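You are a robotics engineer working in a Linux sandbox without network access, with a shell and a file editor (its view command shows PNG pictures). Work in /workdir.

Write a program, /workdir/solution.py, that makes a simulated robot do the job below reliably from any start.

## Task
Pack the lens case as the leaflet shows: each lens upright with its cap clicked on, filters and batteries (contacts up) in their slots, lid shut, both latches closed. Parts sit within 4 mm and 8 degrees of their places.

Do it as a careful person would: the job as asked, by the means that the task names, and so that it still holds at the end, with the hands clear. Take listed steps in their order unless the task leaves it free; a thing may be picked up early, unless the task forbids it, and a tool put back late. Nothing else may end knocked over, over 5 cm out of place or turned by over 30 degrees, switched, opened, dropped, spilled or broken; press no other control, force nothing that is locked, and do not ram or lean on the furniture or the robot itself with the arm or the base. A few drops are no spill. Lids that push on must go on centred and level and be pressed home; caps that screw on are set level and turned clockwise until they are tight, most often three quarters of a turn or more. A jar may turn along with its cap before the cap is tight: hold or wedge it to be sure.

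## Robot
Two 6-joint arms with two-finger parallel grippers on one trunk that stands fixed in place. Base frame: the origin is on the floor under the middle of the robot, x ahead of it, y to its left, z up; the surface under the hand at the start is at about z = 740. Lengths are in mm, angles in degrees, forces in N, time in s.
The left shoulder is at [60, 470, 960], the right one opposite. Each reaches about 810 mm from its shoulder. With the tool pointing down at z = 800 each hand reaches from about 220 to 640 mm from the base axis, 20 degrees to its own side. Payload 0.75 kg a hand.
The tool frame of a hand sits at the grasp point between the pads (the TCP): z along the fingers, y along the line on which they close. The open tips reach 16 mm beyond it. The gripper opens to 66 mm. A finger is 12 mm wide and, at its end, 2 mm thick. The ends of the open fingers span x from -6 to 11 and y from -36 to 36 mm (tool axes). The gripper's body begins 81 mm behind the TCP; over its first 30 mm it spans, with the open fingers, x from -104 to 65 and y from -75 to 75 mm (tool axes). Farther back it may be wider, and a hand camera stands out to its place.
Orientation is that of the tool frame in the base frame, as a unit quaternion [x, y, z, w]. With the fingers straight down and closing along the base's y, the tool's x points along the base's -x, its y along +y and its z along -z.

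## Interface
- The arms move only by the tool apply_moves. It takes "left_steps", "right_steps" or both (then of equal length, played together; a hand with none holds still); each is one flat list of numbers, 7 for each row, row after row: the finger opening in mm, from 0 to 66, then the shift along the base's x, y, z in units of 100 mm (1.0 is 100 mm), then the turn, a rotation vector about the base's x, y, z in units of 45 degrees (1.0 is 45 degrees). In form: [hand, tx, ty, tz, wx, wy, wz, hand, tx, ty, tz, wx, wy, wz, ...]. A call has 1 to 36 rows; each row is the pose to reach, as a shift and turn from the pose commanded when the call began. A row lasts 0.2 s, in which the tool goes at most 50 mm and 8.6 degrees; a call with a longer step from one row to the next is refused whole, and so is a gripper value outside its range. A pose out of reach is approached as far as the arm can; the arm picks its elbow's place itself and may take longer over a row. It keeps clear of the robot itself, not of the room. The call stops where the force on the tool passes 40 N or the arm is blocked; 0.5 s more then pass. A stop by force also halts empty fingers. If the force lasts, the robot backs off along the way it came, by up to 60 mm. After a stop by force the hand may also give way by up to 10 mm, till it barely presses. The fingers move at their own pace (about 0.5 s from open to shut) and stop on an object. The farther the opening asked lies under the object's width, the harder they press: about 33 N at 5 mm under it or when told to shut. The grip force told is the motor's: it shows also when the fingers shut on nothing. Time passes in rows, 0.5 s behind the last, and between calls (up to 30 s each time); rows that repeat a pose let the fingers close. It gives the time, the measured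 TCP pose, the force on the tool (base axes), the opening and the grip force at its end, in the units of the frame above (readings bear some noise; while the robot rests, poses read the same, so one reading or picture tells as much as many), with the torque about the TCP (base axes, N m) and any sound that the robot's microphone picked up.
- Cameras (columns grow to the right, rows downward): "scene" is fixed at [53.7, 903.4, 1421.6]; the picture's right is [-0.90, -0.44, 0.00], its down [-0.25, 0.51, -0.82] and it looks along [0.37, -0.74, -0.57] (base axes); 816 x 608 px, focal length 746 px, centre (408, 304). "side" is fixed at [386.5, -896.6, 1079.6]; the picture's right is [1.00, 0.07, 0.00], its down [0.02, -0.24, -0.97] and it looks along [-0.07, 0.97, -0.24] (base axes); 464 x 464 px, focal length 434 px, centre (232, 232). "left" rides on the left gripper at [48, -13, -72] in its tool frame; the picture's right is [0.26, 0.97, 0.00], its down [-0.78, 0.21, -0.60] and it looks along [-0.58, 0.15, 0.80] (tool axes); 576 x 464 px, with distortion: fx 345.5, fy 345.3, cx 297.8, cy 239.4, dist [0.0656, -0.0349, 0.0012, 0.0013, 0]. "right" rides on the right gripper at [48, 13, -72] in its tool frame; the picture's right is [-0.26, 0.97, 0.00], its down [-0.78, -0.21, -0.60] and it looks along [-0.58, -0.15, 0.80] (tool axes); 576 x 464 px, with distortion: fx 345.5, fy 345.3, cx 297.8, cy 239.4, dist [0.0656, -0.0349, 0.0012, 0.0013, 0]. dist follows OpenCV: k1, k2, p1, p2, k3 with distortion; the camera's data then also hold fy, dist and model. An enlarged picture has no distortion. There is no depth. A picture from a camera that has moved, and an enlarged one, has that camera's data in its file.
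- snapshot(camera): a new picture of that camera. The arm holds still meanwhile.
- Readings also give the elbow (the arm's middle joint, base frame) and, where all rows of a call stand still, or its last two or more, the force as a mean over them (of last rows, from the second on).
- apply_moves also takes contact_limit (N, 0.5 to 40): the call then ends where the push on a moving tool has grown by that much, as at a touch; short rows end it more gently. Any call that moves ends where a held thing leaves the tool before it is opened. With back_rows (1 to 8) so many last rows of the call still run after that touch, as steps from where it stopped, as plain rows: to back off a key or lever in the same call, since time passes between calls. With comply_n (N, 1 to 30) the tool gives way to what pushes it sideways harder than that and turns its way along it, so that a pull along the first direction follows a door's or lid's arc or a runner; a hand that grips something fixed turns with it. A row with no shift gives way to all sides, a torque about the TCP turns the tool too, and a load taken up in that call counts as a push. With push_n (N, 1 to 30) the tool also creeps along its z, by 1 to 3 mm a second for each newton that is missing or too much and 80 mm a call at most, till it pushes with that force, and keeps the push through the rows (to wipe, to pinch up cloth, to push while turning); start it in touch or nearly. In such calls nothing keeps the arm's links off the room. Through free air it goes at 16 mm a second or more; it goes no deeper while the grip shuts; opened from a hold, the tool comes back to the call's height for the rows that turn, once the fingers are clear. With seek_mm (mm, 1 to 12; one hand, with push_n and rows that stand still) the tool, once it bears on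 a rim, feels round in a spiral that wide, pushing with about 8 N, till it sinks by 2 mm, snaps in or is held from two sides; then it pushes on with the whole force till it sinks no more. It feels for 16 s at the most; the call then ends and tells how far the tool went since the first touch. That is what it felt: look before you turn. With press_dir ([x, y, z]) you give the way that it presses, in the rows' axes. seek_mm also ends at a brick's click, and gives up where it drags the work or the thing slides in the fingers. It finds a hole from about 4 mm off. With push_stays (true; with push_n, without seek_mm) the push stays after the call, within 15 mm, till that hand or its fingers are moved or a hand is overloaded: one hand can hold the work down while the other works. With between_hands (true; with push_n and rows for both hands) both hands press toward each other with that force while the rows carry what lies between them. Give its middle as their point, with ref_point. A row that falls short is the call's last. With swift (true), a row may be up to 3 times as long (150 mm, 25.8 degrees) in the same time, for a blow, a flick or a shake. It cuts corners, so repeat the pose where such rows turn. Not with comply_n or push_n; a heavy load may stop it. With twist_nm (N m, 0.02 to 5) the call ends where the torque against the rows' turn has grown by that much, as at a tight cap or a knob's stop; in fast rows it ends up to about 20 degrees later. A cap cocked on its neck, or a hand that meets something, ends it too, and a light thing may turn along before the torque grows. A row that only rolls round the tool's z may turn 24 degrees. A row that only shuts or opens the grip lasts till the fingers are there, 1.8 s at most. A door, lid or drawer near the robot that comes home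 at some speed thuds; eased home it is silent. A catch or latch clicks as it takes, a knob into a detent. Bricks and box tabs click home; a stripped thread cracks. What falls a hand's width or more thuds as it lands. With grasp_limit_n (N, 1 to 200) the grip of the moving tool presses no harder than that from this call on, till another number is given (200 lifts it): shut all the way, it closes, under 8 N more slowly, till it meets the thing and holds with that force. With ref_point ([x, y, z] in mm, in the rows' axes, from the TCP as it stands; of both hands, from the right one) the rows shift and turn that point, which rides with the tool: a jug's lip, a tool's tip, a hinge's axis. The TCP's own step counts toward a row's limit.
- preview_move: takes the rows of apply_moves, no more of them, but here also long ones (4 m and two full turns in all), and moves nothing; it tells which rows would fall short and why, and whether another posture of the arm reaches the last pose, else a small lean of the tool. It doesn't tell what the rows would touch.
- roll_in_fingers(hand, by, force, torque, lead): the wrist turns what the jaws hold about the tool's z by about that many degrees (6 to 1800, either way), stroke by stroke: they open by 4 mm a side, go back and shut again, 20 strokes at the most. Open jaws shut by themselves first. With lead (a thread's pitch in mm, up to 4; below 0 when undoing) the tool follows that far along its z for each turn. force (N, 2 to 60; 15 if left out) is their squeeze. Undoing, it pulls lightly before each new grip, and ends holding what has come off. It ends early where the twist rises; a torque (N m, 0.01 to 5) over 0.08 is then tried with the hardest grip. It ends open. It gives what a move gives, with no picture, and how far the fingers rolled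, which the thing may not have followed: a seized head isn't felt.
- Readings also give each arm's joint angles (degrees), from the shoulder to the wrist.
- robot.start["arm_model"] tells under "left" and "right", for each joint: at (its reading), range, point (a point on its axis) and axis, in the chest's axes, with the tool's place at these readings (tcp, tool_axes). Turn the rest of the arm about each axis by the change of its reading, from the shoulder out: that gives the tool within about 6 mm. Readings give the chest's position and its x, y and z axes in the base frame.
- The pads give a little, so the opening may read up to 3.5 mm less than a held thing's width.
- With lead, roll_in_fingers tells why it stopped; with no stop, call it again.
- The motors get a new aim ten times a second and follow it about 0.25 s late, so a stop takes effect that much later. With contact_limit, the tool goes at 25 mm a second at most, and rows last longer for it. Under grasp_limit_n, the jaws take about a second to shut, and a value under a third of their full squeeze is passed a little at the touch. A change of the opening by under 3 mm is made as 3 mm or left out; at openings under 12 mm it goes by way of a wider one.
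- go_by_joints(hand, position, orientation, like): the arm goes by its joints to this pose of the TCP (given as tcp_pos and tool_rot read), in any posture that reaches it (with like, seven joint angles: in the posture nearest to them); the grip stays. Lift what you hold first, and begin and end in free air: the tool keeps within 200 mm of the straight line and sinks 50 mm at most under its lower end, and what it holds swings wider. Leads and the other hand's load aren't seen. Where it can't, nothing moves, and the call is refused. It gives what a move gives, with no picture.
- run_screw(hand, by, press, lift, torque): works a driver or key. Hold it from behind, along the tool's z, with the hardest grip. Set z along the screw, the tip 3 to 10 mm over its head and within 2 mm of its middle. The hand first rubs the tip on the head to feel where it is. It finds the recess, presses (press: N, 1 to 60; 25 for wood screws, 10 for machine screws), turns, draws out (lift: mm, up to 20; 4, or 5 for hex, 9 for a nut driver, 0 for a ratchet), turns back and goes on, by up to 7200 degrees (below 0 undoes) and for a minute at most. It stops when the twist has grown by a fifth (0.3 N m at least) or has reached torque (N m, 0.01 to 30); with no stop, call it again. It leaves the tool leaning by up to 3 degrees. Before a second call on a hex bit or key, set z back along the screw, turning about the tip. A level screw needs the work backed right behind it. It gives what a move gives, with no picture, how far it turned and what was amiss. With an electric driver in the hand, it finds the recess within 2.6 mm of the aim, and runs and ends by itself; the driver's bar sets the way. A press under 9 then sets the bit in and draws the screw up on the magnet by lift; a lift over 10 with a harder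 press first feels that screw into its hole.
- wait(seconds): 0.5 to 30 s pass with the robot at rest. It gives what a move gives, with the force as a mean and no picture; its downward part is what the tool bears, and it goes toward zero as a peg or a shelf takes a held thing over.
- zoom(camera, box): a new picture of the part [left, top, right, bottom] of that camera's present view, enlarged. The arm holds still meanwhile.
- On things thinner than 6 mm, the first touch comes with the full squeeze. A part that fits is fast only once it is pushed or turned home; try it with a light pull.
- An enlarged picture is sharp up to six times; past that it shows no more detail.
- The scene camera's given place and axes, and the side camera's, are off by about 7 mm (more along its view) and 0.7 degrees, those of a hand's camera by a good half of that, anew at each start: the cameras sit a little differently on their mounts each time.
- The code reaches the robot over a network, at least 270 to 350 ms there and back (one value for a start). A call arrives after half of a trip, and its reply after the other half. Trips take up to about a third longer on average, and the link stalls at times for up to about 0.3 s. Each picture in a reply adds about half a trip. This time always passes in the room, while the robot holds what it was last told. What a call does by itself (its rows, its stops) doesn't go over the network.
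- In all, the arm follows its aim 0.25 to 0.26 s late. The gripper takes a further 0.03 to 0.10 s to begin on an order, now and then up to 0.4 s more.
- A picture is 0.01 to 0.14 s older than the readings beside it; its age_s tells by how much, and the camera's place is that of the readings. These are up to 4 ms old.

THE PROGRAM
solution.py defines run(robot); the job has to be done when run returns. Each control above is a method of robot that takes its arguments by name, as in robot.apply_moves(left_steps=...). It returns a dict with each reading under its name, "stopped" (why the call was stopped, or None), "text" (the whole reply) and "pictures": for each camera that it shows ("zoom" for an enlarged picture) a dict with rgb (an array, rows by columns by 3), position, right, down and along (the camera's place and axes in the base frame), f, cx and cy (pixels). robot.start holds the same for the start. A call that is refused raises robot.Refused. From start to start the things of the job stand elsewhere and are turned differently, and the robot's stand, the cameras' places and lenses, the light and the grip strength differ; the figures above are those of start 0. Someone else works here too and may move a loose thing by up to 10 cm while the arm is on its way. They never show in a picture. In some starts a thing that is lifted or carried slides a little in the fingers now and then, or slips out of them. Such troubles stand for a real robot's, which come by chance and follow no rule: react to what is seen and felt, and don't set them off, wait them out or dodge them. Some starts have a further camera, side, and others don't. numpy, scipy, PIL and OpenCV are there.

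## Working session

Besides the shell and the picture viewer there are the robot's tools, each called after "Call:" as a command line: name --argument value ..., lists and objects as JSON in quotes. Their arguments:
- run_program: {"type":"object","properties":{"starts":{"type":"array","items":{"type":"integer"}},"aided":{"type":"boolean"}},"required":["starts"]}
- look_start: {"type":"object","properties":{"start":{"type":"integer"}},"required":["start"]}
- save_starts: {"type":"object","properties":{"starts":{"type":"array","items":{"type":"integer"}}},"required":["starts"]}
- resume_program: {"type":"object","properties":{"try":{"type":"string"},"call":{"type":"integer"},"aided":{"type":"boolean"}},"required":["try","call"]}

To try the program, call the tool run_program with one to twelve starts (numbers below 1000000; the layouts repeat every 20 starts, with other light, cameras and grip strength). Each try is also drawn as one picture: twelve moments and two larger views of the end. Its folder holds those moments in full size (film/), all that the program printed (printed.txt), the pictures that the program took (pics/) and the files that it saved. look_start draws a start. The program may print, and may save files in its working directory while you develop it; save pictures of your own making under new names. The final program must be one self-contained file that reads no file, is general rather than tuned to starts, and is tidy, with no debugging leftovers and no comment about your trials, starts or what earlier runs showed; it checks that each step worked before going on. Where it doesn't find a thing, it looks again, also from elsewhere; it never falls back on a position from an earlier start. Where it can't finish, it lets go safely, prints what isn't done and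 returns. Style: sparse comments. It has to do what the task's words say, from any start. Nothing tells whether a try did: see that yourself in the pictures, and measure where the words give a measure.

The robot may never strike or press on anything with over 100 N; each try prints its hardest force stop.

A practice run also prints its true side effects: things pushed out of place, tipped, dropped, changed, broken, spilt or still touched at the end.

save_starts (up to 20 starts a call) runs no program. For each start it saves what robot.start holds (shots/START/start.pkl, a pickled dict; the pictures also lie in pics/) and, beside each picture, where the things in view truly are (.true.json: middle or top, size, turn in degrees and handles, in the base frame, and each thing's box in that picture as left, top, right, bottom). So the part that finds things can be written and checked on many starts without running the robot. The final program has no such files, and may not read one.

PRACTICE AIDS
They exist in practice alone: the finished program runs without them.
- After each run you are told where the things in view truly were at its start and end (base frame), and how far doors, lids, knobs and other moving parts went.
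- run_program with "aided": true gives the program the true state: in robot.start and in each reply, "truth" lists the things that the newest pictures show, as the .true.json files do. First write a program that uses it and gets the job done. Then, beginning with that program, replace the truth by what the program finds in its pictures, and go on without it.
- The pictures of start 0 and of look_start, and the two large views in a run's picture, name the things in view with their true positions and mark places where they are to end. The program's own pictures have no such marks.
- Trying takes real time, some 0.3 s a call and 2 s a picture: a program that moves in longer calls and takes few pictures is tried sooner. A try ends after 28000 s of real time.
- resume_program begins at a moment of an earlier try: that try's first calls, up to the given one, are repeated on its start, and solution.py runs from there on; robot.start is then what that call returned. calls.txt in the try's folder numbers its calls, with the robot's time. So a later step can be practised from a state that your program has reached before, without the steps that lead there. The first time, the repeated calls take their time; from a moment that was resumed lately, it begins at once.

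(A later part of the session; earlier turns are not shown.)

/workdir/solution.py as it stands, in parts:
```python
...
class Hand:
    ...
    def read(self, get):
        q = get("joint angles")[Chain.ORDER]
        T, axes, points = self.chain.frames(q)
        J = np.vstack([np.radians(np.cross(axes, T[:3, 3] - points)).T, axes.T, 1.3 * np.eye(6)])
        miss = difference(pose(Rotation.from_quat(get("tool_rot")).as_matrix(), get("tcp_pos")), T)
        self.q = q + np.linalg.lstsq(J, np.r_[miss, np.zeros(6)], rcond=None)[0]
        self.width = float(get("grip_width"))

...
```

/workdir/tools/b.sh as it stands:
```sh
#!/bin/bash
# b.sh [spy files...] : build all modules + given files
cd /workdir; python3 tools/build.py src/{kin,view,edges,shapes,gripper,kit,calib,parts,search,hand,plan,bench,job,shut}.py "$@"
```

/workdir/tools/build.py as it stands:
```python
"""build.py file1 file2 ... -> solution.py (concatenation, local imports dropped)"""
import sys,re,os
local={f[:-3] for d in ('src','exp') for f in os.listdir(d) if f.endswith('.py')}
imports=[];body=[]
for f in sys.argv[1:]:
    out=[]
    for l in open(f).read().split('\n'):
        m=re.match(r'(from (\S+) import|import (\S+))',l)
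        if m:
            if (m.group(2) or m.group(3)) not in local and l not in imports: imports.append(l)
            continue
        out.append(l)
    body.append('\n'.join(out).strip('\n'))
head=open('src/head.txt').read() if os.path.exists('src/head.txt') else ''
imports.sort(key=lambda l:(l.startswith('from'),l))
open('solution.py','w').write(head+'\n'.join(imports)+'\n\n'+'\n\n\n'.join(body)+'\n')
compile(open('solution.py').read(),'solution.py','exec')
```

```bash
cd /workdir; cat src/bench.py
```

```text
import numpy as np
from plan import *

TABLE_SOLID = block((-400, -900, -200), (900, 1200, TABLE))
LEAFLET = Solid(pose(ry(22), (180, 420, TABLE)) @ pose(None, (50, 0, 165)), (50, 290, 165))
PLATFORM = block((-400, -800, 600), (168, 800, 823))
WALLS = [block((x - 2, -145, 0), (x + 2, 145, RIM)) for x in (-88, 88)] \
    + [block((-90, y - 2, 0), (90, y + 2, RIM)) for y in (-143, 143)]
UNSEEN = block((*AREA[0], TABLE), (*AREA[1], 58))
SURVEY = [(-40, 250), (120, 330), (-20, 480), (-130, 330), (-40, -250), (130, -250), (150, -350), (20, -370),
          (-130, -340)]
FURTHER = [(-150, 170), (130, 470), (-130, 520), (0, 580), (190, 220), (0, 70), (-20, -70), (-150, 0), (-150, -170),
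           (200, -200)]


class Part:
    """A thing to pack; T is None while its pose is unknown, and last is where it was."""

    def __init__(self, kind):
        self.kind, self.name = kind, f"{kind.colour} {kind.family}".strip()
        self.T, self.last, self.match = None, None, 0.0
        self.packed = self.snapped = self.sought = self.tried = False
        self.grips, self.failed = grips_for(kind), []

    @property
    def solid(self):
        return self.kind.solid.moved(self.T)

    def lose(self):
        if self.T is not None:
            self.T, self.last, self.packed, self.sought = None, self.T[:3, 3], False, False


class Bench:
    """What is known of the work, and the ways to look at it and to move about it."""

    def __init__(self, robot):
        self.link = Link(robot)
        self.hands = [Hand(self.link, side) for side in ("left", "right")]
        self.parts = [Part(kind) for kind in KINDS]
        self.case, self.lid, self.latches = np.eye(4), LID_OPEN, dict.fromkeys(LATCHES, LATCH_OPEN)
        self.busy, self.carried, self.held = [], None, None
        self.white, self.errors, self.barred, self.rng = {}, [], [], np.random.default_rng(0)

    def screens(self, *skip):
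        """Solids that stand on the mat and on the case."""
        return [RACK_SOLID, LID_SOLID.moved(self.case @ lid_pose(self.lid))] \
            + [LATCH_SOLID.moved(self.case @ latch_pose(*latch)) for latch in self.latches.items() if latch[0] not in skip] \
            + [part.solid for part in self.parts if part.T is not None and part not in skip]

    def solids(self, *skip):
        return self.screens(*skip) + [FOAM_SOLID.moved(self.case)]

    def room(self, *skip, extra=()):
        return Room(self.solids(self.carried, *skip) + [wall.moved(self.case) for wall in WALLS] + list(extra)
                    + [TABLE_SOLID, MAT_SOLID, LEAFLET, PLATFORM.moved(self.hands[0].calib.base())], self.barred)

    def start(self):
        self.hands[1].jump(self.hands[1].chain.ik(pose(tool_rot(0, 10, 180), (330, -420, 1050))))
        for hand in self.hands:
            self.use(hand)
            self.find_bearings(hand)
            T = vantage(hand, FOAM * UP - 20 * X, (0, -55, 213), self.room(extra=[UNSEEN]), [], -hand.sign * np.array([90, 70, 50]))
            if T is not None:
                self.travel(hand, T)
                self.look(hand)

    def find_bearings(self, hand):
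        for x, y, tilt in ((390, 40, 36), (400, 40, 48), (330, 40, 30), (360, -30, 40), (360, 110, 40)):
            q = hand.chain.ik(pose(tool_rot(-20 * hand.sign, tilt), (x, y + 30 * hand.sign, 990)))
            if q is None:
                continue
            hand.calib.restart(np.eye(4))
            hand.jump(q)
            hand.check_mount()
            seen = find_case(hand.picture(), 751)
            if seen is not None:
                hand.calib.restart(self.case @ inv(seen))
                if self.look(hand, 0.3).score > 100:
                    return
        raise Setback("the open case was not found")

    def use(self, *hands):
        """Parks any other hand that is still over the work."""
        for other in [hand for hand in self.busy[::-1] if hand not in hands]:
            self.travel(other, pose(tool_rot(0, 10, 180), (-80, 420 * other.sign, 260)))
            self.busy.remove(other)
        self.busy += [hand for hand in hands if hand not in self.busy]

    def travel(self, hand, T, *skip, fine=False):
        """Goes to T over everything; a fine approach ends from above and teaches the arm its error there."""
        body = finger_points(hand.width)[::2]
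        hanging = np.zeros((0, 3))
        if self.carried is not None and hand.load:
            shape = self.carried.kind.solid.points(15)
            body = np.vstack([body, carry(self.held, shape)])
            hanging = shape - np.linalg.norm(self.held[:3, 3] - PINCH) * UP
        if not hand.synced:
            hand.jump(hand.q)
        others = [solid for other in self.busy if other is not hand for solid in other.solids()]
        try:
            down = hand.descent(T) if fine else [hand.joints(T, hand.calib.joints(T))]
            path = route(hand, down[0], self.room(*skip, extra=others), self.room(extra=[UNSEEN] + others),
                         lambda at: np.vstack([carry(at, body), carry(at, PINCH) + hanging]))
        except Setback:
            self.barred.append(T)
            raise
        hand.follow(np.vstack([path[:-1], down]), fine=fine)
        if fine:
            hand.adapt()

    def look(self, hand, spread=0.7):
        """Takes a picture, and by it corrects the hand's pose, the case's and those of the parts nearby."""
        view = hand.picture()
        expected, cov = hand.calib.expect(hand.q)
        if self.carried is not None:
            self.carried.T = hand.T @ self.held
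        fix = self.place_view(view, expected, cov, spread)
        view.score = fix.score if fix.share > 0.4 else 0
        if view.score > 30:
            hand.calib.learn(hand.q, fix.camera, fix.info)
            self.shift_case(fix.case)
        view.T = hand.T @ hand.calib.mount
        white = mat_colour(view, self.case, self.solids())
        if white is not None or hand not in self.white:
            self.white[hand] = np.array([-0.1, -0.08, 4.8]) if white is None else white
        view.maps = colour_maps(view, self.white[hand], self.case)
        if self.carried is not None:
            self.measure_held(hand, view)
        for part in self.parts:
            if part.T is not None and part is not self.carried and self.lid == LID_OPEN and (not part.packed or self.bare(part)):
                self.check(part, view)
        return view

    def place_view(self, view, expected, cov, spread):
        """Tracks the camera; where the case does not match, it may have been moved a little or far."""
        def attempt(case, spread, screens):
            view.T = expected
            return track(view, cov, case, spread, screens, self.lid == LID_OPEN)

        best = attempt(self.case, spread, self.screens())
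        if best.share < 0.65:
            others = [attempt(self.case, 5.0, self.screens())]
            view.T = expected
            seen = find_case(view, 0.0)
            if seen is not None:
                others.append(attempt(shifted(seen, -seen[2, 3] * UP), 4.0, self.screens()[:1]))
            better = [fix for fix in others if fix.share > best.share + 0.15 and fix.score > best.score + 15]
            best = max(better, key=lambda fix: fix.score, default=best)
        return best

    def shift_case(self, case):
        for part in self.parts:
            if part.T is not None and np.all(np.abs(carry(inv(self.case), part.T[:3, 3])[:2]) < CASE):
                part.T = case @ inv(self.case) @ part.T
        self.case = case

    def bare(self, part):
        """Whether a part is a lens with no cap on or near it."""
        if part.kind.family != "lens":
            return False
        cap = self.partner(part)
        return cap.T is not None and np.linalg.norm(cap.T[:3, 3] - part.T[:3, 3]) > 80

    def check(self, part, view):
        """Follows a part that shows well in a picture, or gives it up as gone."""
        p = part.T[:3, 3]
        if np.linalg.norm(p - view.eye) > 270 or not view.inside(view.project(p), -40):
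            return
        level = angle_between(levelled(part.kind, part.T), part.T) < 1
        seen = either_way(part.kind, [view], part.T, FLAT if level else LOOSE, self.solids(part))
        part.match = seen.edges
        if seen.sight > 0.3 and seen.edges > 0.52 + 0.12 * part.packed:
            part.T = seen.T
        elif seen.sight > 0.6 and seen.edges < 0.35 and not part.packed:
            part.lose()

    def take(self, hand, part, width):
        """Notes a part as held; the pads have centred and squared it."""
        held = inv(hand.T) @ part.T
        R = held[:3, :3]
        across = unit(Y - R[1, 2] * R[:, 2]) if part.kind.round else max(np.vstack([R.T, -R.T]), key=lambda a: a[1])
        self.held = self.anchor = pose(rot(np.cross(across, Y)) @ R, held[:3, 3] * (1, 0, 1))
        self.carried, self.width, self.play = part, width, 1.0
        part.packed, hand.load = False, part.kind.mass

    def measure_held(self, hand, view):
        """The carried part's pose in the fingers; only a clearly better match shows that it has slid or swung."""
        part, tool = self.carried, hand.T
        pinch, axis, before = carry(tool, PINCH), tool[:3, 1], tool @ self.anchor
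        axes = block_diag(tool[:3, :3], tool[:3, :3])
        still = axes @ np.diag(self.play * np.array([1, 0.6, 1, 1, 1, 1])) ** 2 @ axes.T
        slips = np.array([[0, 0, 2, 0, 0, 0], 3 * np.r_[np.radians(np.cross(axis, before[:3, 3] - pinch)), axis]])
        solids = [FOAM_SOLID.moved(self.case)]

        def moved(swing, slide):
            turn = pose(rot(np.radians(swing) * axis), pinch - slide * UP) @ pose(None, -pinch)
            seen = Sighting(part.kind, [view], turn @ before, still + slips.T @ slips, solids, 10)
            seen.score -= 0.07 + 0.001 * apart(seen.T, before)
            return seen

        near = [(swing, slide) for slide in (0, 3, 6, -3) for swing in (0, 5, -5, 10, -10)]
        far = [(swing, slide) for slide in (-8, 0, 5, 10, 15) for swing in (0, 18, -18, 28, -28, 40, -40, 60, -60)]
        best = unmoved = either_way(part.kind, [view], before, still, solids, 3 + 4 * self.play)
        for enough, moves in ((0.85, near), (0.55, far)):
            if best.edges < enough:
                best = max([best] + [moved(*move) for move in moves], key=lambda seen: seen.score)
        if best.edges > 0.4:
            self.held = inv(tool) @ best.T
            if best is not unmoved or self.play > 0.3 or angle_between(best.T, before) > 90:
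                self.anchor, self.play = self.held, 0.3
        part.T = tool @ self.held

    def view_of(self, point, distance, other_eye=None):
        """A picture of a point, by the hand at work if that can get one well, else by the one on that side."""
        room = self.room(extra=[UNSEEN])
        hands = sorted(self.hands, key=lambda h: -h.sign * point[1] - 170 * (h in self.busy))
        for hand in hands if self.carried is None else self.busy[:1]:
            aim = (0, -0.26, 1) if self.carried is None else (0.42, -0.33, 1)
            T = vantage(hand, point, distance * unit(aim), room, self.screens()[:2], other_eye=other_eye)
            if T is not None:
                self.use(hand)
                try:
                    self.travel(hand, T)
                except Setback:
                    continue
                return self.look(hand)
        return None

    def seats(self, part):
        """The places in the case that a part belongs in."""
        kind = part.kind
        if kind.family == "cap":
            lens = self.partner(part)
            return [Place(pose(None, carry(lens.T, (lens.kind.half[2] + 4) * UP)))] if lens.packed else []
        if kind.family == "lens":
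            spots = [pose(None, (LENS_ROW, LENS_HOLES[kind.colour][0], 0))]
        else:
            spots = [pose(rz(90), (SLOT_ROW, y, 0))
                     for y in ([FILTER_SLOTS[kind.colour]] if kind.family == "filter" else BATTERY_SLOTS)]
        return self.free(part, [Place(shifted(self.case @ T, (FLOOR + kind.half[2]) * UP), FOAM - FLOOR) for T in spots])

    def slots(self, part):
        """All slots that a filter can stand in."""
        if part.kind.family != "filter":
            return []
        return self.free(part, [Place(pose(rz(90), (RACK_ROW, y, 27)), 12) for y in RACK_SLOTS] + [
            Place(self.case @ pose(rz(90), (SLOT_ROW, y, FLOOR + 25)), FOAM - FLOOR) for y in FILTER_SLOTS.values()])

    def free(self, part, places):
        others = [p.solid for p in self.parts if p.T is not None and p is not part]
        return [place for place in places if all(s.distance(place.T[:3, 3]) > 0 for s in others)]

    def partner(self, part):
        """A cap's lens, or a lens's cap."""
        return next(p for p in self.parts if p.kind.round and p is not part and p.kind.colour == part.kind.colour)

    def in_holes(self, part, views):
        """Sightings of a part in the slots and seats, and stuck in the one by which it was lost."""
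        found = []
        for place in self.slots(part) + self.seats(part) * (part.last is not None):
            found.append(either_way(part.kind, views, place.T, FLAT, self.solids()))
            found[-1].score += 0.08
            if part.last is not None and np.linalg.norm((place.T[:3, 3] - part.last)[:2]) < 15:
                for rise in np.arange(0, place.depth + 7, 6):
                    found.append(Sighting(part.kind, views, shifted(place.T, rise * UP), STUCK, self.solids(), 14))
        return found

    def identify(self, views, grid):
        """Looks for all lost parts in the views and gives those that are found."""
        lost = [part for part in self.parts if part.T is None]
        hints = [seen for part in lost for seen in self.in_holes(part, views)]
        tops = [carry(p.T, grid_over(np.array([[-15, -15], [16, 16]]), self.case) * (1, 1, 0) + p.kind.half[2] * UP)
                for p in self.parts if p.packed and p.kind.round]
        grid = np.vstack([grid[LEAFLET.distance(grid) > 10]] + tops)
        for seen in identify([part.kind for part in lost], views, grid, self.case, self.solids(), hints, self.errors):
            next(part for part in lost if part.kind is seen.kind and part.T is None).T = seen.T
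        return [part for part in lost if part.T is not None]

    def survey(self):
        views = [self.view_of(np.array([*spot, 20.0]), 290) for spot in SURVEY]
        grid = grid_over(AREA, self.case)
        self.identify([view for view in views if view is not None], grid[grid[:, 2] < FOAM])

    def search(self, part):
        """Looks for a lost part, first round where it was and then farther and farther off."""
        spots = [np.array([*spot, 20.0]) for spot in FURTHER + SURVEY[::-1]]
        if part.last is not None:
            at = np.array([*np.clip(part.last[:2], AREA[0] + 30, AREA[1] - 90), 20.0])
            spots = [at, at - 40 * X] + sorted(spots, key=lambda spot: np.linalg.norm(spot - at))
        views = []
        for spot in spots:
            view = self.view_of(spot + np.append(self.rng.uniform(-15, 15, 2), 0), 270)
            if view is None:
                continue
            views = views[-4:] + [view]
            grid = grid_over(AREA, self.case)
            for found in self.identify(views, grid[view.inside(view.project(grid))]):
                if found.T is not None:
                    views += self.verify(found, views[-1])
            if part.T is not None:
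                return
        raise Setback("it was not found")

    def verify(self, part, first):
        """A second look, close by and from another side, which a false find does not stand; gives the new views."""
        T, part.T = part.T, None
        view = self.view_of(T[:3, 3], 215, first.eye)
        if view is None:
            part.T = T
            return []
        both = [first, view]
        seen = [either_way(part.kind, both, T, cov, self.solids()) for cov in (FLAT, STUCK)]
        best = seen[1] if seen[1].score > seen[0].score + 0.07 else seen[0]
        if best.edges < 0.7:
            best = max(best, shaken(resting(part.kind, both, T, self.case, self.solids()), both, self.case, self.solids()),
                       key=lambda s: s.score)
        close = Sighting(part.kind, [view], best.T, FLAT / 100, self.solids(), 3)
        if close.sight < 0.25 or close.edges > 0.55:
            part.T = best.T
        else:
            self.errors.append((part.kind, T[:3, 3]))
        return [view]
```

```bash
cd /workdir; cat src/job.py src/shut.py
```

```text
import numpy as np
from contextlib import suppress
from itertools import product
from bench import *

GAP = 5.0
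SQUEEZE = {"lens": 200, "cap": 22, "filter": 22, "battery": 28}


def offset(kind, T, goal):
    """How far a part is off a pose: sideways, upwards and in degrees."""
    d = T[:3, 3] - goal[:3, 3]
    if kind.round:
        turn = np.degrees(np.arccos(np.clip(T[:3, 2] @ goal[:3, 2], -1, 1)))
    else:
        turn = min(angle_between(T, other) for other in goal @ symmetries(kind))
    return np.hypot(*d[:2]), d[2], turn


class Packer(Bench):
    """Takes the parts to their seats."""

    def pack(self, part):
        trouble, part.failed, self.barred = "it does not sit right", [], []
        self.errors = [error for error in self.errors if error[0] is not part.kind]
        for _ in range(12):
            try:
                if self.carried is None:
                    if len(part.failed) > 5 or not self.seats(part) and part.kind.family == "cap":
                        break
                    self.locate(part)
                    if self.is_home(part) and (part.kind.family != "cap" or self.click_on(part)):
                        part.packed = True
                        return
                    self.pick(part)
                self.put(part)
            except Setback as setback:
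                trouble = setback
                self.recover()
        self.let_go()
        raise Setback(f"{part.name} is not packed: {trouble}")

    def locate(self, part):
        """Finds the part, and any other that has gone from its place and may be in the way."""
        for other in self.parts:
            if other is not part and other.T is None and other.last is not None and not other.sought:
                other.sought = True
                with suppress(Setback):
                    self.search(other)
        if part.T is None:
            self.search(part)

    def is_home(self, part):
        limits = (2.6, 2.5, 6.5) if part.kind.family == "cap" else (3.2, 3.0, 6.5)
        offsets = [offset(part.kind, part.T, seat.T) for seat in self.seats(part)]
        return any(np.all(np.less(off, limits)) and off[1] > -5 for off in offsets)

    def stops(self, part, near, tilts=()):
        """Free places to set a part down on the way, upright or lying, or at the tilts from which it drops upright."""
        kind, room = part.kind, Room(self.solids(part))
        size = np.sort(kind.half)[-1]
        grid = grid_over(MAT + [[35], [-35]], self.case, 15.0)
        grid = grid[np.argsort(np.linalg.norm(grid - near, axis=1))]
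        spots = []
        for p in grid[grid[:, 2] == 0]:
            if len(spots) < 8 and all(np.linalg.norm(p - other) > 65 for other in spots) \
                    and room.gap(p + np.outer([10, 50, 150], UP), 70) > size + 22:
                spots.append(p)
        turns = {"lens": rests(kind)[0].tolist() + rests(kind)[-1][::2].tolist(), "cap": [np.eye(3)],
                 "filter": rests(kind)[1][::2], "battery": [R for k in (0, -2, -1) for R in rests(kind)[k][::2]]}
        places = [Place(pose(R, p + np.abs(R[2]) @ kind.half * UP)) for p in spots for R in map(np.array, turns[kind.family])]
        for rest, tilt, heading in product(places[:4], tilts, range(0, 360, 45)):
            R = rz(heading) @ ry(tilt) @ rz(-heading)
            places.append(Place(pose(R, lowered(kind, R, rest.T[:3, 3], self.case)), rest=rest))
        if kind.family == "cap":
            places.append(Place(self.case @ pose(None, (SLOT_ROW, -5, FOAM + kind.half[2]))))
        return places + [slot for slot in self.slots(part) if np.linalg.norm(slot.T[:3, 3] - near) > 5]

    def plan(self, part, options):
        """The cost of the way on from each place and grip, by the plainest stops that any of the options allows."""
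        room, seats = self.room(part), self.seats(part)
        if not seats:
            raise Setback("its seat is not ready")
        for tilts in [None, ()] + [(20, 40)] * (part.kind.family == "cap"):
            stops = [] if tilts is None else self.stops(part, part.T[:3, 3], tilts)
            from_place, from_grip = prospects(self.hands, part.kind, seats, stops, room, part.grips)
            if any(key in from_grip for key in options):
                break
        return from_place, from_grip

    def choose_grip(self, part):
        """The best hand and grip to begin with, and the tool's pose; those that have failed come last."""
        for spare in (1, 0):
            options = holds(self.hands, part.kind, part.T, self.room(part), part.grips, spare)
            if options:
                self.onward, from_grip = self.plan(part, options)
                costs = {key: options[key][0] + from_grip[key] + 2 * (key[0] not in self.busy) + 4 * part.failed.count(key)
                         for key in options if key in from_grip}
                if costs:
                    key = min(costs, key=costs.get)
                    return *key, options[key][1]
        part.lose()
        part.failed += [None] * 2
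        raise Setback("no hand can bring it to its seat")

    def pick(self, part):
        hand, grip, tool = self.choose_grip(part)
        planned, tries = part.T, len(part.failed)
        part.failed.append((hand, grip))
        tips = carry(tool, finger_points(grip.opening))[:, 2].min()
        hover = carry(planned, part.kind.hull)[:, 2].max() + GAP - tips
        high = max(hover, 82 - tips)
        self.use(hand)
        hand.fingers(grip.opening)
        self.travel(hand, shifted(tool, (high if posture(hand, shifted(tool, (high + 22) * UP)) is not None else hover) * UP),
                    fine=True)
        for tolerance in (1.2, 1.2, 1.5, 1.8, np.inf):
            self.look(hand)
            if part.T is None or part.match < 0.6 - 0.08 * (tries + (part.kind.family == "lens")):
                self.miss(part, planned, "it is not where it was taken to be")
            if np.any(np.abs(offset(part.kind, part.T, planned)) > 8):
                raise Setback("it lies otherwise than planned for")
            if any(other.T is None and other.last is not None and not other.sought for other in self.parts):
                raise Setback("something near it has moved")
            grasp = part.T @ inv(planned) @ tool
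            miss = hand.T[:3, 3] - grasp[:3, 3] - hover * UP
            if np.hypot(*miss[:2]) < tolerance and abs(miss[2]) < 2.5 * tolerance:
                break
            hand.hop(shifted(grasp, hover * UP))
        hand.move(grasp, speed=8, fine=True)
        if np.linalg.norm(hand.T[:3, 3] - grasp[:3, 3]) > 4.5:
            raise Setback("the fingers did not get round it")
        hand.fingers(0, SQUEEZE[part.kind.family])
        if not -5 < hand.width - grip.width < 2.5:
            self.miss(part, planned, "the fingers did not close on it")
        self.take(hand, part, grip.width)
        hand.move(shifted(hand.T, 50 * UP), speed=12)
        part.failed.pop()
        self.look(hand)

    def miss(self, part, T, why):
        self.errors.append((part.kind, T[:3, 3]))
        part.lose()
        raise Setback(why)

    def destination(self, hand, part):
        """The best place for the part as it really lies in the fingers, and the part's pose there."""
        grip, room = Grip(inv(self.held), self.width), self.room()
        for _ in range(2):
            ways = []
            for place in sorted(self.onward, key=self.onward.get):
                if ways and self.onward[place] > min(way[0] for way in ways) - 4:
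                    break
                for cost, tool in holds([hand], part.kind, place.T, room, [grip], 0).values():
                    ways.append((cost + self.onward[place], place, tool @ self.held))
            if ways:
                return min(ways, key=lambda way: way[0])[1:]
            self.onward = self.plan(part, [])[0]
        raise Setback("there is nowhere to put it")

    def put(self, part):
        hand, kind = self.busy[0], part.kind
        if kind.family == "cap" and part.tried:
            part.tried = False
            self.measure_lens(self.partner(part))
        place, final = self.destination(hand, part)
        turn, lift = inv(place.T) @ final, (place.depth + GAP) * UP
        self.travel(hand, shifted(final @ inv(self.held), lift + (25 if kind.family == "cap" else 10) * UP), fine=True)
        exact = [p for p in self.seats(part) + self.slots(part) if np.linalg.norm(p.T[:3, 3] - place.T[:3, 3]) < 10]
        for tolerance in np.array([0.6, 0.6, 0.65, 0.7, 0.8, 0.9, 1.1, 1.3, 1.5]) * (
                4 if not exact else 1 if kind.family == "cap" else 1.3):
            self.look(hand)
            if angle_between(part.T, final) > 15:
                raise Setback("it has turned in the fingers")
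            if exact:
                now = min(self.seats(part) + self.slots(part), key=lambda p: np.linalg.norm(p.T[:3, 3] - place.T[:3, 3]))
                if np.linalg.norm(now.T[:3, 3] - place.T[:3, 3]) > 10:
                    self.onward = {}
                    raise Setback("the case has moved")
                final = now.T @ turn
            error = difference(part.T, shifted(final, lift))
            foot = error[:3] - np.cross(np.radians(error[3:]), kind.half[2] * UP)
            if np.hypot(*foot[:2]) < tolerance and max(abs(foot[2]), *np.abs(error[3:])) < 2 + tolerance:
                break
            hand.hop(shifted(final @ inv(self.held), lift))
        else:
            raise Setback("the hand does not come to rest over its place")
        self.link.heard, self.play = "", 2.0
        self.lower(hand, final @ inv(self.held), place.depth)
        self.release(hand)
        final = final if place.rest is place else place.rest.T
        part.T, part.snapped, part.tried = final, "snap" in self.link.heard, bool(exact)
        hand.move(shifted(hand.T, 42 * UP))
        self.confirm(part, final, self.look(hand))

    def measure_lens(self, lens):
        """Looks at a seated lens anew, past the cap in the fingers."""
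        view = self.view_of(carry(lens.T, lens.kind.half[2] * UP), 170) if lens.packed else None
        if view is not None:
            seen = max((Sighting(lens.kind, [view], shifted(lens.T, d), FLAT, self.solids(lens))
                        for d in circle((0, 0, 0), 2, 6).P), key=lambda s: s.score)
            if seen.edges > 0.55:
                lens.T = seen.T

    def lower(self, hand, tool, depth):
        """Takes the part down until it stands; where it catches on a rim, the hand feels for the hole."""
        if depth:
            mouth = tool[2, 3] + depth
            hand.move(shifted(tool, (depth - 7) * UP), speed=3)
            if hand.T[2, 3] > mouth - 3.5:
                hand.seek(5)
                if hand.T[2, 3] > mouth - 3.5:
                    raise Setback("it does not go in")
                tool = shifted(hand.T, (tool[2, 3] - hand.T[2, 3]) * UP)
        hand.move(tool, speed=6 if depth else 3)
        hand.load = 0.0
        hand.press(tool, -2.5 * UP, 2)
        if depth and hand.T[2, 3] > tool[2, 3] + 3:
            hand.seek(2)
            if hand.T[2, 3] > tool[2, 3] + 4.5:
                hand.load = self.carried.kind.mass
                raise Setback("it has jammed")

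    def release(self, hand):
        hand.load, self.carried = 0.0, None
        hand.fingers(min(OPEN, self.width + 14))

    def confirm(self, part, T, view):
        """Measures where a part has come to rest."""
        solids = self.solids(part)
        seen = either_way(part.kind, [view], T, PLACED, solids, 12)
        part.T = seen.T if seen.edges > 0.5 else T
        if seen.edges <= 0.5:
            part.lose()
        elif np.all(np.abs(offset(part.kind, seen.T, T)[1:]) < (2, 3)) and part.kind.family != "cap":
            part.T = Sighting(part.kind, [view], shifted(T, (seen.T - T)[:3, 3] * (1, 1, 0)), FLAT, solids).T

    def click_on(self, cap):
        """Presses a seated cap with the shut fingertips, harder and harder until it is heard to snap."""
        if cap.snapped:
            return True
        for hand in sorted(self.hands, key=lambda h: h not in self.busy):
            options = [(fingertip(carry(cap.T, 5.5 * UP), tool_rot(heading, tilt, spin)), tilt / 12)
                       for heading in range(0, 360, 20) for tilt in (0, 10, 20, 30, 40) for spin in (0, 180)]
            T = best_pose(hand, options, 0, self.room(cap))
            if T is not None:
                break
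        else:
            raise Setback("no hand can press it")
        self.use(hand)
        self.link.heard = ""
        hand.fingers(0)
        self.travel(hand, shifted(T, GAP * UP), fine=True)
        self.look(hand)
        if np.linalg.norm(hand.T[:2, 3] - T[:2, 3]) > 2:
            hand.hop(shifted(T, GAP * UP))
        hand.move(T, speed=3)
        cap.snapped = self.press_until(hand, T, -UP, "snap", (12, 17, 22, 26, 30, 34, 38))
        hand.move(T, shifted(T, 35 * UP))
        return cap.snapped

    def press_until(self, hand, T, direction, sound, forces):
        with suppress(Setback):
            for force in forces:
                if sound not in self.link.heard:
                    hand.press(T, force * direction, 2)
        return sound in self.link.heard

    def recover(self):
        """After a setback the hands rise; a part that has left the fingers counts as lost."""
        for hand in self.busy[::-1]:
            hand.call("wait", seconds=0.5)
            if self.carried is not None and hand.width < self.width - 6:
                self.carried.T = hand.T @ self.held
                self.carried.lose()
                self.carried, hand.load = None, 0.0
            with suppress(Setback):
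                if self.carried is None and hand.grip == 0 and hand.width > 3:
                    hand.fingers(min(OPEN, hand.width + 12))
                if hand.T[2, 3] < 130:
                    hand.move(shifted(hand.T, 35 * UP), speed=10)
                if self.carried is None:
                    hand.fingers(OPEN)
                self.look(hand)

    def let_go(self):
        """Sets down whatever is still in the fingers."""
        if self.carried is not None:
            hand, part = self.busy[0], self.carried
            try:
                self.onward = dict.fromkeys(self.stops(part, hand.T[:3, 3]), 0.0)
                self.put(part)
            except Setback:
                T = hand.T @ self.held
                drop = T[2, 3] - lowered(part.kind, T[:3, :3], T[:3, 3], self.case)[2]
                hand.play([shifted(hand.aim, -s * drop * UP) for s in np.linspace(0.1, 1, 10)], contact_limit=12)
                self.release(hand)
                part.lose()
                self.recover()

    def inspect(self):
        """Looks the packed parts over once more; any that is not in its seat counts as unpacked."""
        views = [self.view_of(carry(self.case, (-15, y, FOAM)), 230) for y in (60, -60)]
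        views = [view for view in views if view is not None]
        for part in self.parts:
            if part.packed and part.kind.family != "lens":
                seen = Sighting(part.kind, views, part.T, PLACED, self.solids(part))
                if seen.sight > 0.3 and (seen.edges < 0.4 or offset(part.kind, seen.T, part.T)[1] > 4):
                    part.lose()
import numpy as np
from job import *


def fork(angle, inset, first_lean=0):
    """The open fingers astride the lid's right wall, in the case's frame; inset is how far they reach in."""
    lean, drop = np.interp(angle, [40, 100], [25, first_lean]), np.interp(angle, [0, 30, 100], [-2.5, 3, 10])
    z = rx(-lean) @ Y
    y = unit(UP - z * z[2])
    tip = (-150, inset + OPEN * max(0, z[2]) - CASE[1], -drop)
    return lid_pose(angle) @ tool_at(tip, np.column_stack([np.cross(y, z), y, z]), TIP - OPEN / 2 * Y)


class Job(Packer):
    def shut_lid(self):
        """Guides the lid down between the open fingers, so that it cannot fall."""
        hand = self.hands[1]
        self.use(hand)
        hand.fingers(OPEN)
        for lean in (5, -2, -9, -16):
            arc = [self.case @ fork(angle, 13, lean) for angle in np.linspace(LID_OPEN, 8, 20)]
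            if all(posture(hand, T) is not None for T in arc):
                break
        self.travel(hand, shifted(arc[0], (-38 - OPEN * max(0, -np.radians(lean))) * self.case[:3, 1]))
        hand.move(arc[0], speed=12)
        self.lid = 0.0
        hand.move(*arc[1:], speed=14)
        hand.move(*[self.case @ fork(0, inset) for inset in (13, -15)], speed=2)
        away = self.case @ fork(0, -50)
        hand.move(away, shifted(away, 50 * UP))

    def lid_is_shut(self):
        self.lid = 0.0
        view = self.view_of(carry(self.case, (RIM + LID) * UP), 220)
        top = carry(self.case, [(x, y, RIM + LID) for x in range(-70, 71, 10) for y in range(-120, 121, 10)])
        top = top[view.sees(top)] if view is not None else []
        if len(top) and np.mean(log_colour(sample(view.img, view.project(top)))[:, 1] < -0.55) > 0.6:
            return True
        self.lid = LID_OPEN
        return False

    def steady_case(self, hand, keep_off):
        """Presses on the lid, so that the case stays put; gives the pose."""
        options = [(self.case @ fingertip((x, -y * hand.sign, RIM + LID + 2), tool_rot(-heading * hand.sign, tilt, spin)), -y / 20)
                   for x in (20, 50) for y in (40, 20, 0, -20, -40, -70) for heading in (45, 70, 90)
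                   for tilt in (25, 35) for spin in (0, 180)]
        T = best_pose(hand, options, 0, self.room(extra=keep_off), 50)
        if T is None:
            raise Setback("no hand can steady the case")
        hand.fingers(0)
        self.travel(hand, shifted(T, 6 * UP), fine=True)
        hand.move(T, speed=5)
        hand.press(T, -25 * UP, 6)
        return T

    def close_latch(self, hand, other):
        """Lifts the latch between the fingers, then pushes it home with their tips while the other hand steadies the case."""
        def at(angle, r, out=0.0):
            return carry(self.case @ latch_pose(hand.side, angle), (-out, 0, r))

        def pinch(angle, tilt):
            return tool_at(at(angle, 35), self.case[:3, :3] @ tool_rot(0, tilt, 180), PINCH - UP)

        def push(angle, back=0.0):
            return tool_at(at(angle, 44, 2) - (back, 0, 14), self.case[:3, :3] @ tool_rot(0, 20, 180), (-1, 0, 16))

        self.use(other)
        sweep = [shifted(T, h * UP) for T in (pinch(LATCH_OPEN, 20), pinch(30, 0), push(0)) for h in (0, 40, 80)]
        steady = self.steady_case(other, [solid for T in sweep for solid in gripper_solids(T, 50, 8)])
        self.use(hand, other)
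        hand.fingers(50)
        self.travel(hand, shifted(pinch(LATCH_OPEN, 20), 18 * UP), hand.side, fine=True)
        self.look(hand)
        hand.hop(shifted(pinch(LATCH_OPEN, 20), 12 * UP))
        self.link.heard = ""
        hand.move(pinch(LATCH_OPEN, 20), speed=8, fine=True)
        hand.fingers(0, 20)
        hand.move(pinch(60, 10), pinch(45, 0), pinch(30, 0), speed=6)
        hand.fingers(45)
        hand.move(shifted(pinch(45, 10), (-10, 0, 28)), shifted(pinch(45, 20), (-35, 0, 20)))
        hand.fingers(0)
        hand.move(push(50, 14), speed=10, fine=True)
        hand.move(*[push(angle) for angle in (40, 25, 10, 0)], speed=5)
        if self.press_until(hand, push(0), self.case[:3, 0], "click", (6, 11, 16, 21, 26, 31, 36)):
            self.latches[hand.side] = 0.0
        hand.move(push(0), push(0, 25), shifted(push(0, 25), 70 * UP), speed=10)
        other.move(steady, shifted(steady, 30 * UP))

    def repeat(self, step, done, what):
        trouble = "it did not take"
        for _ in range(3):
            try:
                step()
            except Setback as setback:
                trouble = setback
                self.recover()
            if done():
                return
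        raise Setback(f"{what}: {trouble}")

    def do(self):
        """Does the job and gives what is left undone."""
        self.start()
        self.survey()
        for _ in range(3):
            troubles = []
            for part in self.parts:
                try:
                    if not part.packed:
                        self.pack(part)
                except Setback as setback:
                    troubles.append(str(setback))
            self.inspect()
            if all(part.packed for part in self.parts):
                break
        else:
            return troubles or [f"{part.name} is not packed" for part in self.parts if not part.packed]
        self.repeat(self.shut_lid, self.lid_is_shut, "the lid is not shut")
        for hand, other in (self.hands, self.hands[::-1]):
            self.repeat(lambda: self.close_latch(hand, other), lambda: self.latches[hand.side] == 0,
                        f"the {hand.side} latch is not closed")
        return []


def run(robot):
    job = Job(robot)
    try:
        undone = job.do()
    except Exception as trouble:
        undone = [str(trouble)]
    try:
        job.let_go()
        job.use()
    except Setback:
        job.recover()
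    if job.lid:
        undone.append("the lid and the latches are open")
    print("Not done: " + "; ".join(undone) if undone else "The case is packed, shut and latched.")
```

```bash
cd /workdir; bash tools/b.sh exp/spy.py; python3 -c "import ast;ast.parse(open('solution.py').read())"; wc solution.py; cat exp/spy.py; cat tools/sm.py; cat tools/lg.sh
```

```text
  2317  14553 112556 solution.py
import pickle, time, traceback
LOG = []
TXT = open('log.txt', 'w', buffering=1)
NAMES = {'wide': 'green', 'normal': 'blue', 'portrait': 'yellow', 'long': 'red', 'amber': 'amber', 'daylight': 'blue', 'dense': 'grey', 'camera': ''}
def f1(a): return np.round(np.asarray(a, float), 1).tolist()
class Spy:
    def __init__(s, r): s.r = r; s.start = r.start; s.Refused = r.Refused; s.truth = []; s.n = 0; s.t = 0; s.origin = None; s.see(r.start)
    def see(s, r):
        if r.get('truth'): s.truth = r['truth']
        s.t = r.get('time_s', s.t)
        for t in s.truth:
            if t['name'] == 'lens case' and s.origin is None: s.origin = np.array([t['centre'][0] + 6, t['centre'][1], 751])
    def __getattr__(s, k):
        def f(**kw):
            r = getattr(s.r, k)(**kw); s.n += 1; s.see(r)
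            LOG.append(dict(kind=k, n=s.n, kw=kw, r={a: b for a, b in r.items() if a not in ('pictures', 'text')}))
            if r.get('stopped') or r.get('heard') or 'since the first' in r.get('text', '') or 'short by' in r.get('text', ''):
                say('   !!', ' | '.join(l for l in r['text'].split('\n') if l and not l.startswith(('left_', 'right_', 'chest', 'time_s', 'truth', 'left joints', 'right joints')))[:170])
            return r
        return f
SPY = [None]
def say(*a): print(f'{SPY[0].n:4d} {SPY[0].t:6.0f}', *a, file=TXT)
def true(part):
    s = SPY[0]
    ts = [t for t in s.truth if 'size' in t and t['name'].split()[-1] == part.kind.family and NAMES.get(t['name'].split()[0]) == part.kind.colour]
    if not ts or s.origin is None: return 'T?'
    p = part.T[:3, 3] if part.T is not None else part.last if part.last is not None else np.zeros(3)
    t = min(ts, key=lambda t: np.linalg.norm(t['centre'] - s.origin - p))
    return f"true {f1(t['centre'] - s.origin)} t{t['tilt']}"
def desc(part): return f"{part.name} " + ('None' if part.T is None else f"{f1(part.T[:3, 3])} t{np.degrees(np.arccos(np.clip(part.T[2, 2], -1, 1))):.1f}") + ' ' + true(part)
def hts(T): return f"{f1(T[:3, 3])} h{np.degrees(np.arctan2(T[1, 2], T[0, 2])):.0f} t{np.degrees(np.arccos(np.clip(-T[2, 2], -1, 1))):.0f} s{0 if T[2, 0] > 0 else 180}"
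def wrap(cls, name, before=None, after=None):
    old = getattr(cls, name)
    def f(self, *a, **kw):
        pre = before(self, *a, **kw) if before else None
        r = old(self, *a, **kw)
        if after: after(self, r, pre, *a, **kw)
        return r
    setattr(cls, name, f)
SEEN = []
wrap(Sighting, '__init__', None, lambda s, r, pre, *a, **k: SEEN.append(s) if len(SEEN) < 60 else None)
def after_look(b, v, pre, hand, *a):
    d = difference(v.T, pre)
    LOG.append(dict(kind='look', n=SPY[0].n, side=hand.side, T=v.T, mount=hand.calib.mount, width=hand.width, score=v.score, case=b.case, lid=b.lid,
                    white=b.white[hand], parts=[p.T for p in b.parts], carried=b.parts.index(b.carried) if b.carried else None, q=hand.q, load=hand.load))
    say(f"    look {hand.side[0]} {v.score:.0f} d{np.linalg.norm(d[:3]):.1f}/{np.linalg.norm(d[3:]):.1f} case{f1(difference(b.case, np.eye(4))[[0, 1, 5]])}",
        ' '.join(f"{s.kind.colour[:1]}{s.kind.family[0]}{s.edges:.2f}/{s.colours:.1f}/{s.sight:.1f}" for s in SEEN[:8] if s.sight > 0.2),
        (f'w{hand.width} n{len(SEEN)} ' + desc(b.carried)) if b.carried else '')
wrap(Bench, 'look', lambda b, hand, *a: (SEEN.clear(), hand.T @ hand.calib.mount)[1], after_look)
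wrap(Bench, 'identify', lambda b, *a: [p for p in b.parts if p.T is None], lambda b, r, pre, *a: [say('  identify', desc(p)) for p in pre])
wrap(Bench, 'search', lambda b, p: say(' search', desc(p), p.last))
wrap(Bench, 'travel', lambda b, h, T, *a, **k: time.process_time(),
     lambda b, r, t, h, T, *a, **k: say(f"   travel {h.side[0]} {hts(T)} miss {f1(h.T[:3, 3] - T[:3, 3])} cpu {time.process_time() - t:.1f}"))
wrap(Hand, 'hop', None, lambda h, r, pre, T: say(f"   hop miss {f1(h.T[:3, 3] - T[:3, 3])} bias {f1(h.bias)}"))
wrap(Hand, 'follow', None, lambda h, r, pre, path, speed=35, fine=False: LOG.append(dict(kind='follow', n=SPY[0].n, side=h.side, goal=h.goal, q=h.q, bias=h.bias, load=h.load, fine=fine)))
wrap(Hand, 'hop', None, lambda h, r, pre, T: LOG.append(dict(kind='hop', n=SPY[0].n, side=h.side, goal=h.goal, q=h.q, bias=h.bias, load=h.load)))
wrap(Hand, 'fingers', None, lambda h, r, pre, g, f=200: say(f"   fingers {g:.0f} -> {h.width} at {f1(h.T[:3, 3])}"))
wrap(Hand, 'press', None, lambda h, r, pre, T, F, *a: say(f"   press {f1(F)} off {f1(h.T[:3, 3] - T[:3, 3])} force {LOG[-1]['r'][h.side + '_force']}"))
wrap(Hand, 'seek', lambda h, r: say('   SEEK', f1(h.T[:3, 3])), lambda h, r, pre, *a: say('   sought', f1(h.T[:3, 3])))
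wrap(Packer, 'pack', lambda b, p: say('PACK', desc(p)), lambda b, r, pre, p: say('DONE', desc(p)))
wrap(Packer, 'pick', lambda b, p: say(' pick', desc(p)))
wrap(Packer, 'plan', lambda b, *a: time.process_time(), lambda b, r, t, p, o: say(f"  plan {len(o)} options {len(r[0])} places cpu {time.process_time() - t:.1f}"))
wrap(Packer, 'destination', None, lambda b, r, pre, *a: say(' put at', f1(r[1][:3, 3]), f1(r[1][:3, 2]), 'depth', r[0].depth))
wrap(Packer, 'confirm', lambda *a: SEEN.clear(), lambda b, r, pre, p, T, v: say(f" confirm e{SEEN[0].edges:.2f} off {f1(offset(p.kind, SEEN[0].T, T))}", desc(p)))
wrap(Packer, 'click_on', None, lambda b, r, pre, p: say(' click', r, desc(p)))
wrap(Packer, 'inspect', None, lambda b, r, pre: say('inspect', [p.name for p in b.parts if not p.packed], [(round(s.edges, 2), round(s.sight, 1)) for s in SEEN[-9:]]))
wrap(Packer, 'recover', lambda b: say(' SETBACK', (lambda e: (str(e[1])[:90], [f.name for f in traceback.extract_tb(e[2]) if f.name != 'f'][-4:]))(__import__('sys').exc_info())))
def moving(): return [(t['name'][:10], t['now']) for t in SPY[0].truth if 'now' in t]
wrap(Job, 'shut_lid', lambda b: say('LID'), lambda b, r, pre: say(moving()))
wrap(Job, 'lid_is_shut', None, lambda b, r, pre: say(' shut?', r, moving()))
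wrap(Job, 'close_latch', lambda b, h, o: say('LATCH', h.side), lambda b, r, pre, h, o: say(b.latches, moving()))
plain_do = Job.do
def do(self):
    try: return plain_do(self)
    except Exception: say(traceback.format_exc()); raise
Job.do = do
plain_run = run
def run(robot):
    SPY[0] = Spy(robot)
    try: plain_run(SPY[0])
    except Exception: say(traceback.format_exc()); raise
    finally:
        say('END cpu', round(time.process_time()))
        pickle.dump(LOG, open('log.pkl', 'wb'))
"""summary of spy logs: per part calls and setbacks"""
import sys,re,collections
for run in sys.argv[1:]:
    out=[];cur=None
    for l in open(f'/workdir/runs/{run}/log.txt'):
        m=re.match(r'\s*(\d+)\s+(\d+) (.*)',l)
        if not m: continue
        n,t,s=int(m[1]),int(m[2]),m[3]
        if s.startswith(('PACK','LID','LATCH','END')):
            w=s.split();name=(w[1][:2]+(w[2][0] if w[1]!='battery' else '')) if w[0]=='PACK' else s[:7] if w[0]!='END' else s
            cur=dict(name=name,n=n,ev=collections.Counter());out.append(cur)
        elif cur:
            if 'SETBACK' in s: cur['ev'][s.split("(",1)[1][1:24].split("'")[0]]+=1
            elif 'SEEK' in s: cur['ev']['seek']+=1
            elif s.startswith(' search'): cur['ev']['search']+=1
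            elif s.startswith(' put at'): cur['ev']['put']+=1
            elif 'thud' in s: cur['ev']['thud']+=1
            elif 'click False' in s: cur['ev']['noclick']+=1
    r=[]
    for a,b in zip(out,out[1:]+[None]):
        if a['ev']['put']==1: del a['ev']['put']
        if a['ev'] or not b: r.append(f"{a['name']}@{a['n']}"+('' if not b else f"+{b['n']-a['n']}")+'['+','.join(f"{k}{'' if v==1 else '*%d'%v}" for k,v in a['ev'].items())+']')
    print(run,' '.join(r))
#!/bin/bash
# lg.sh run from to [width] : log lines by call number
awk -v a=$2 -v b=$3 '$1>=a && $1<=b {$2="";print}' /workdir/runs/$1/log.txt | cut -c1-${4:-170}
```

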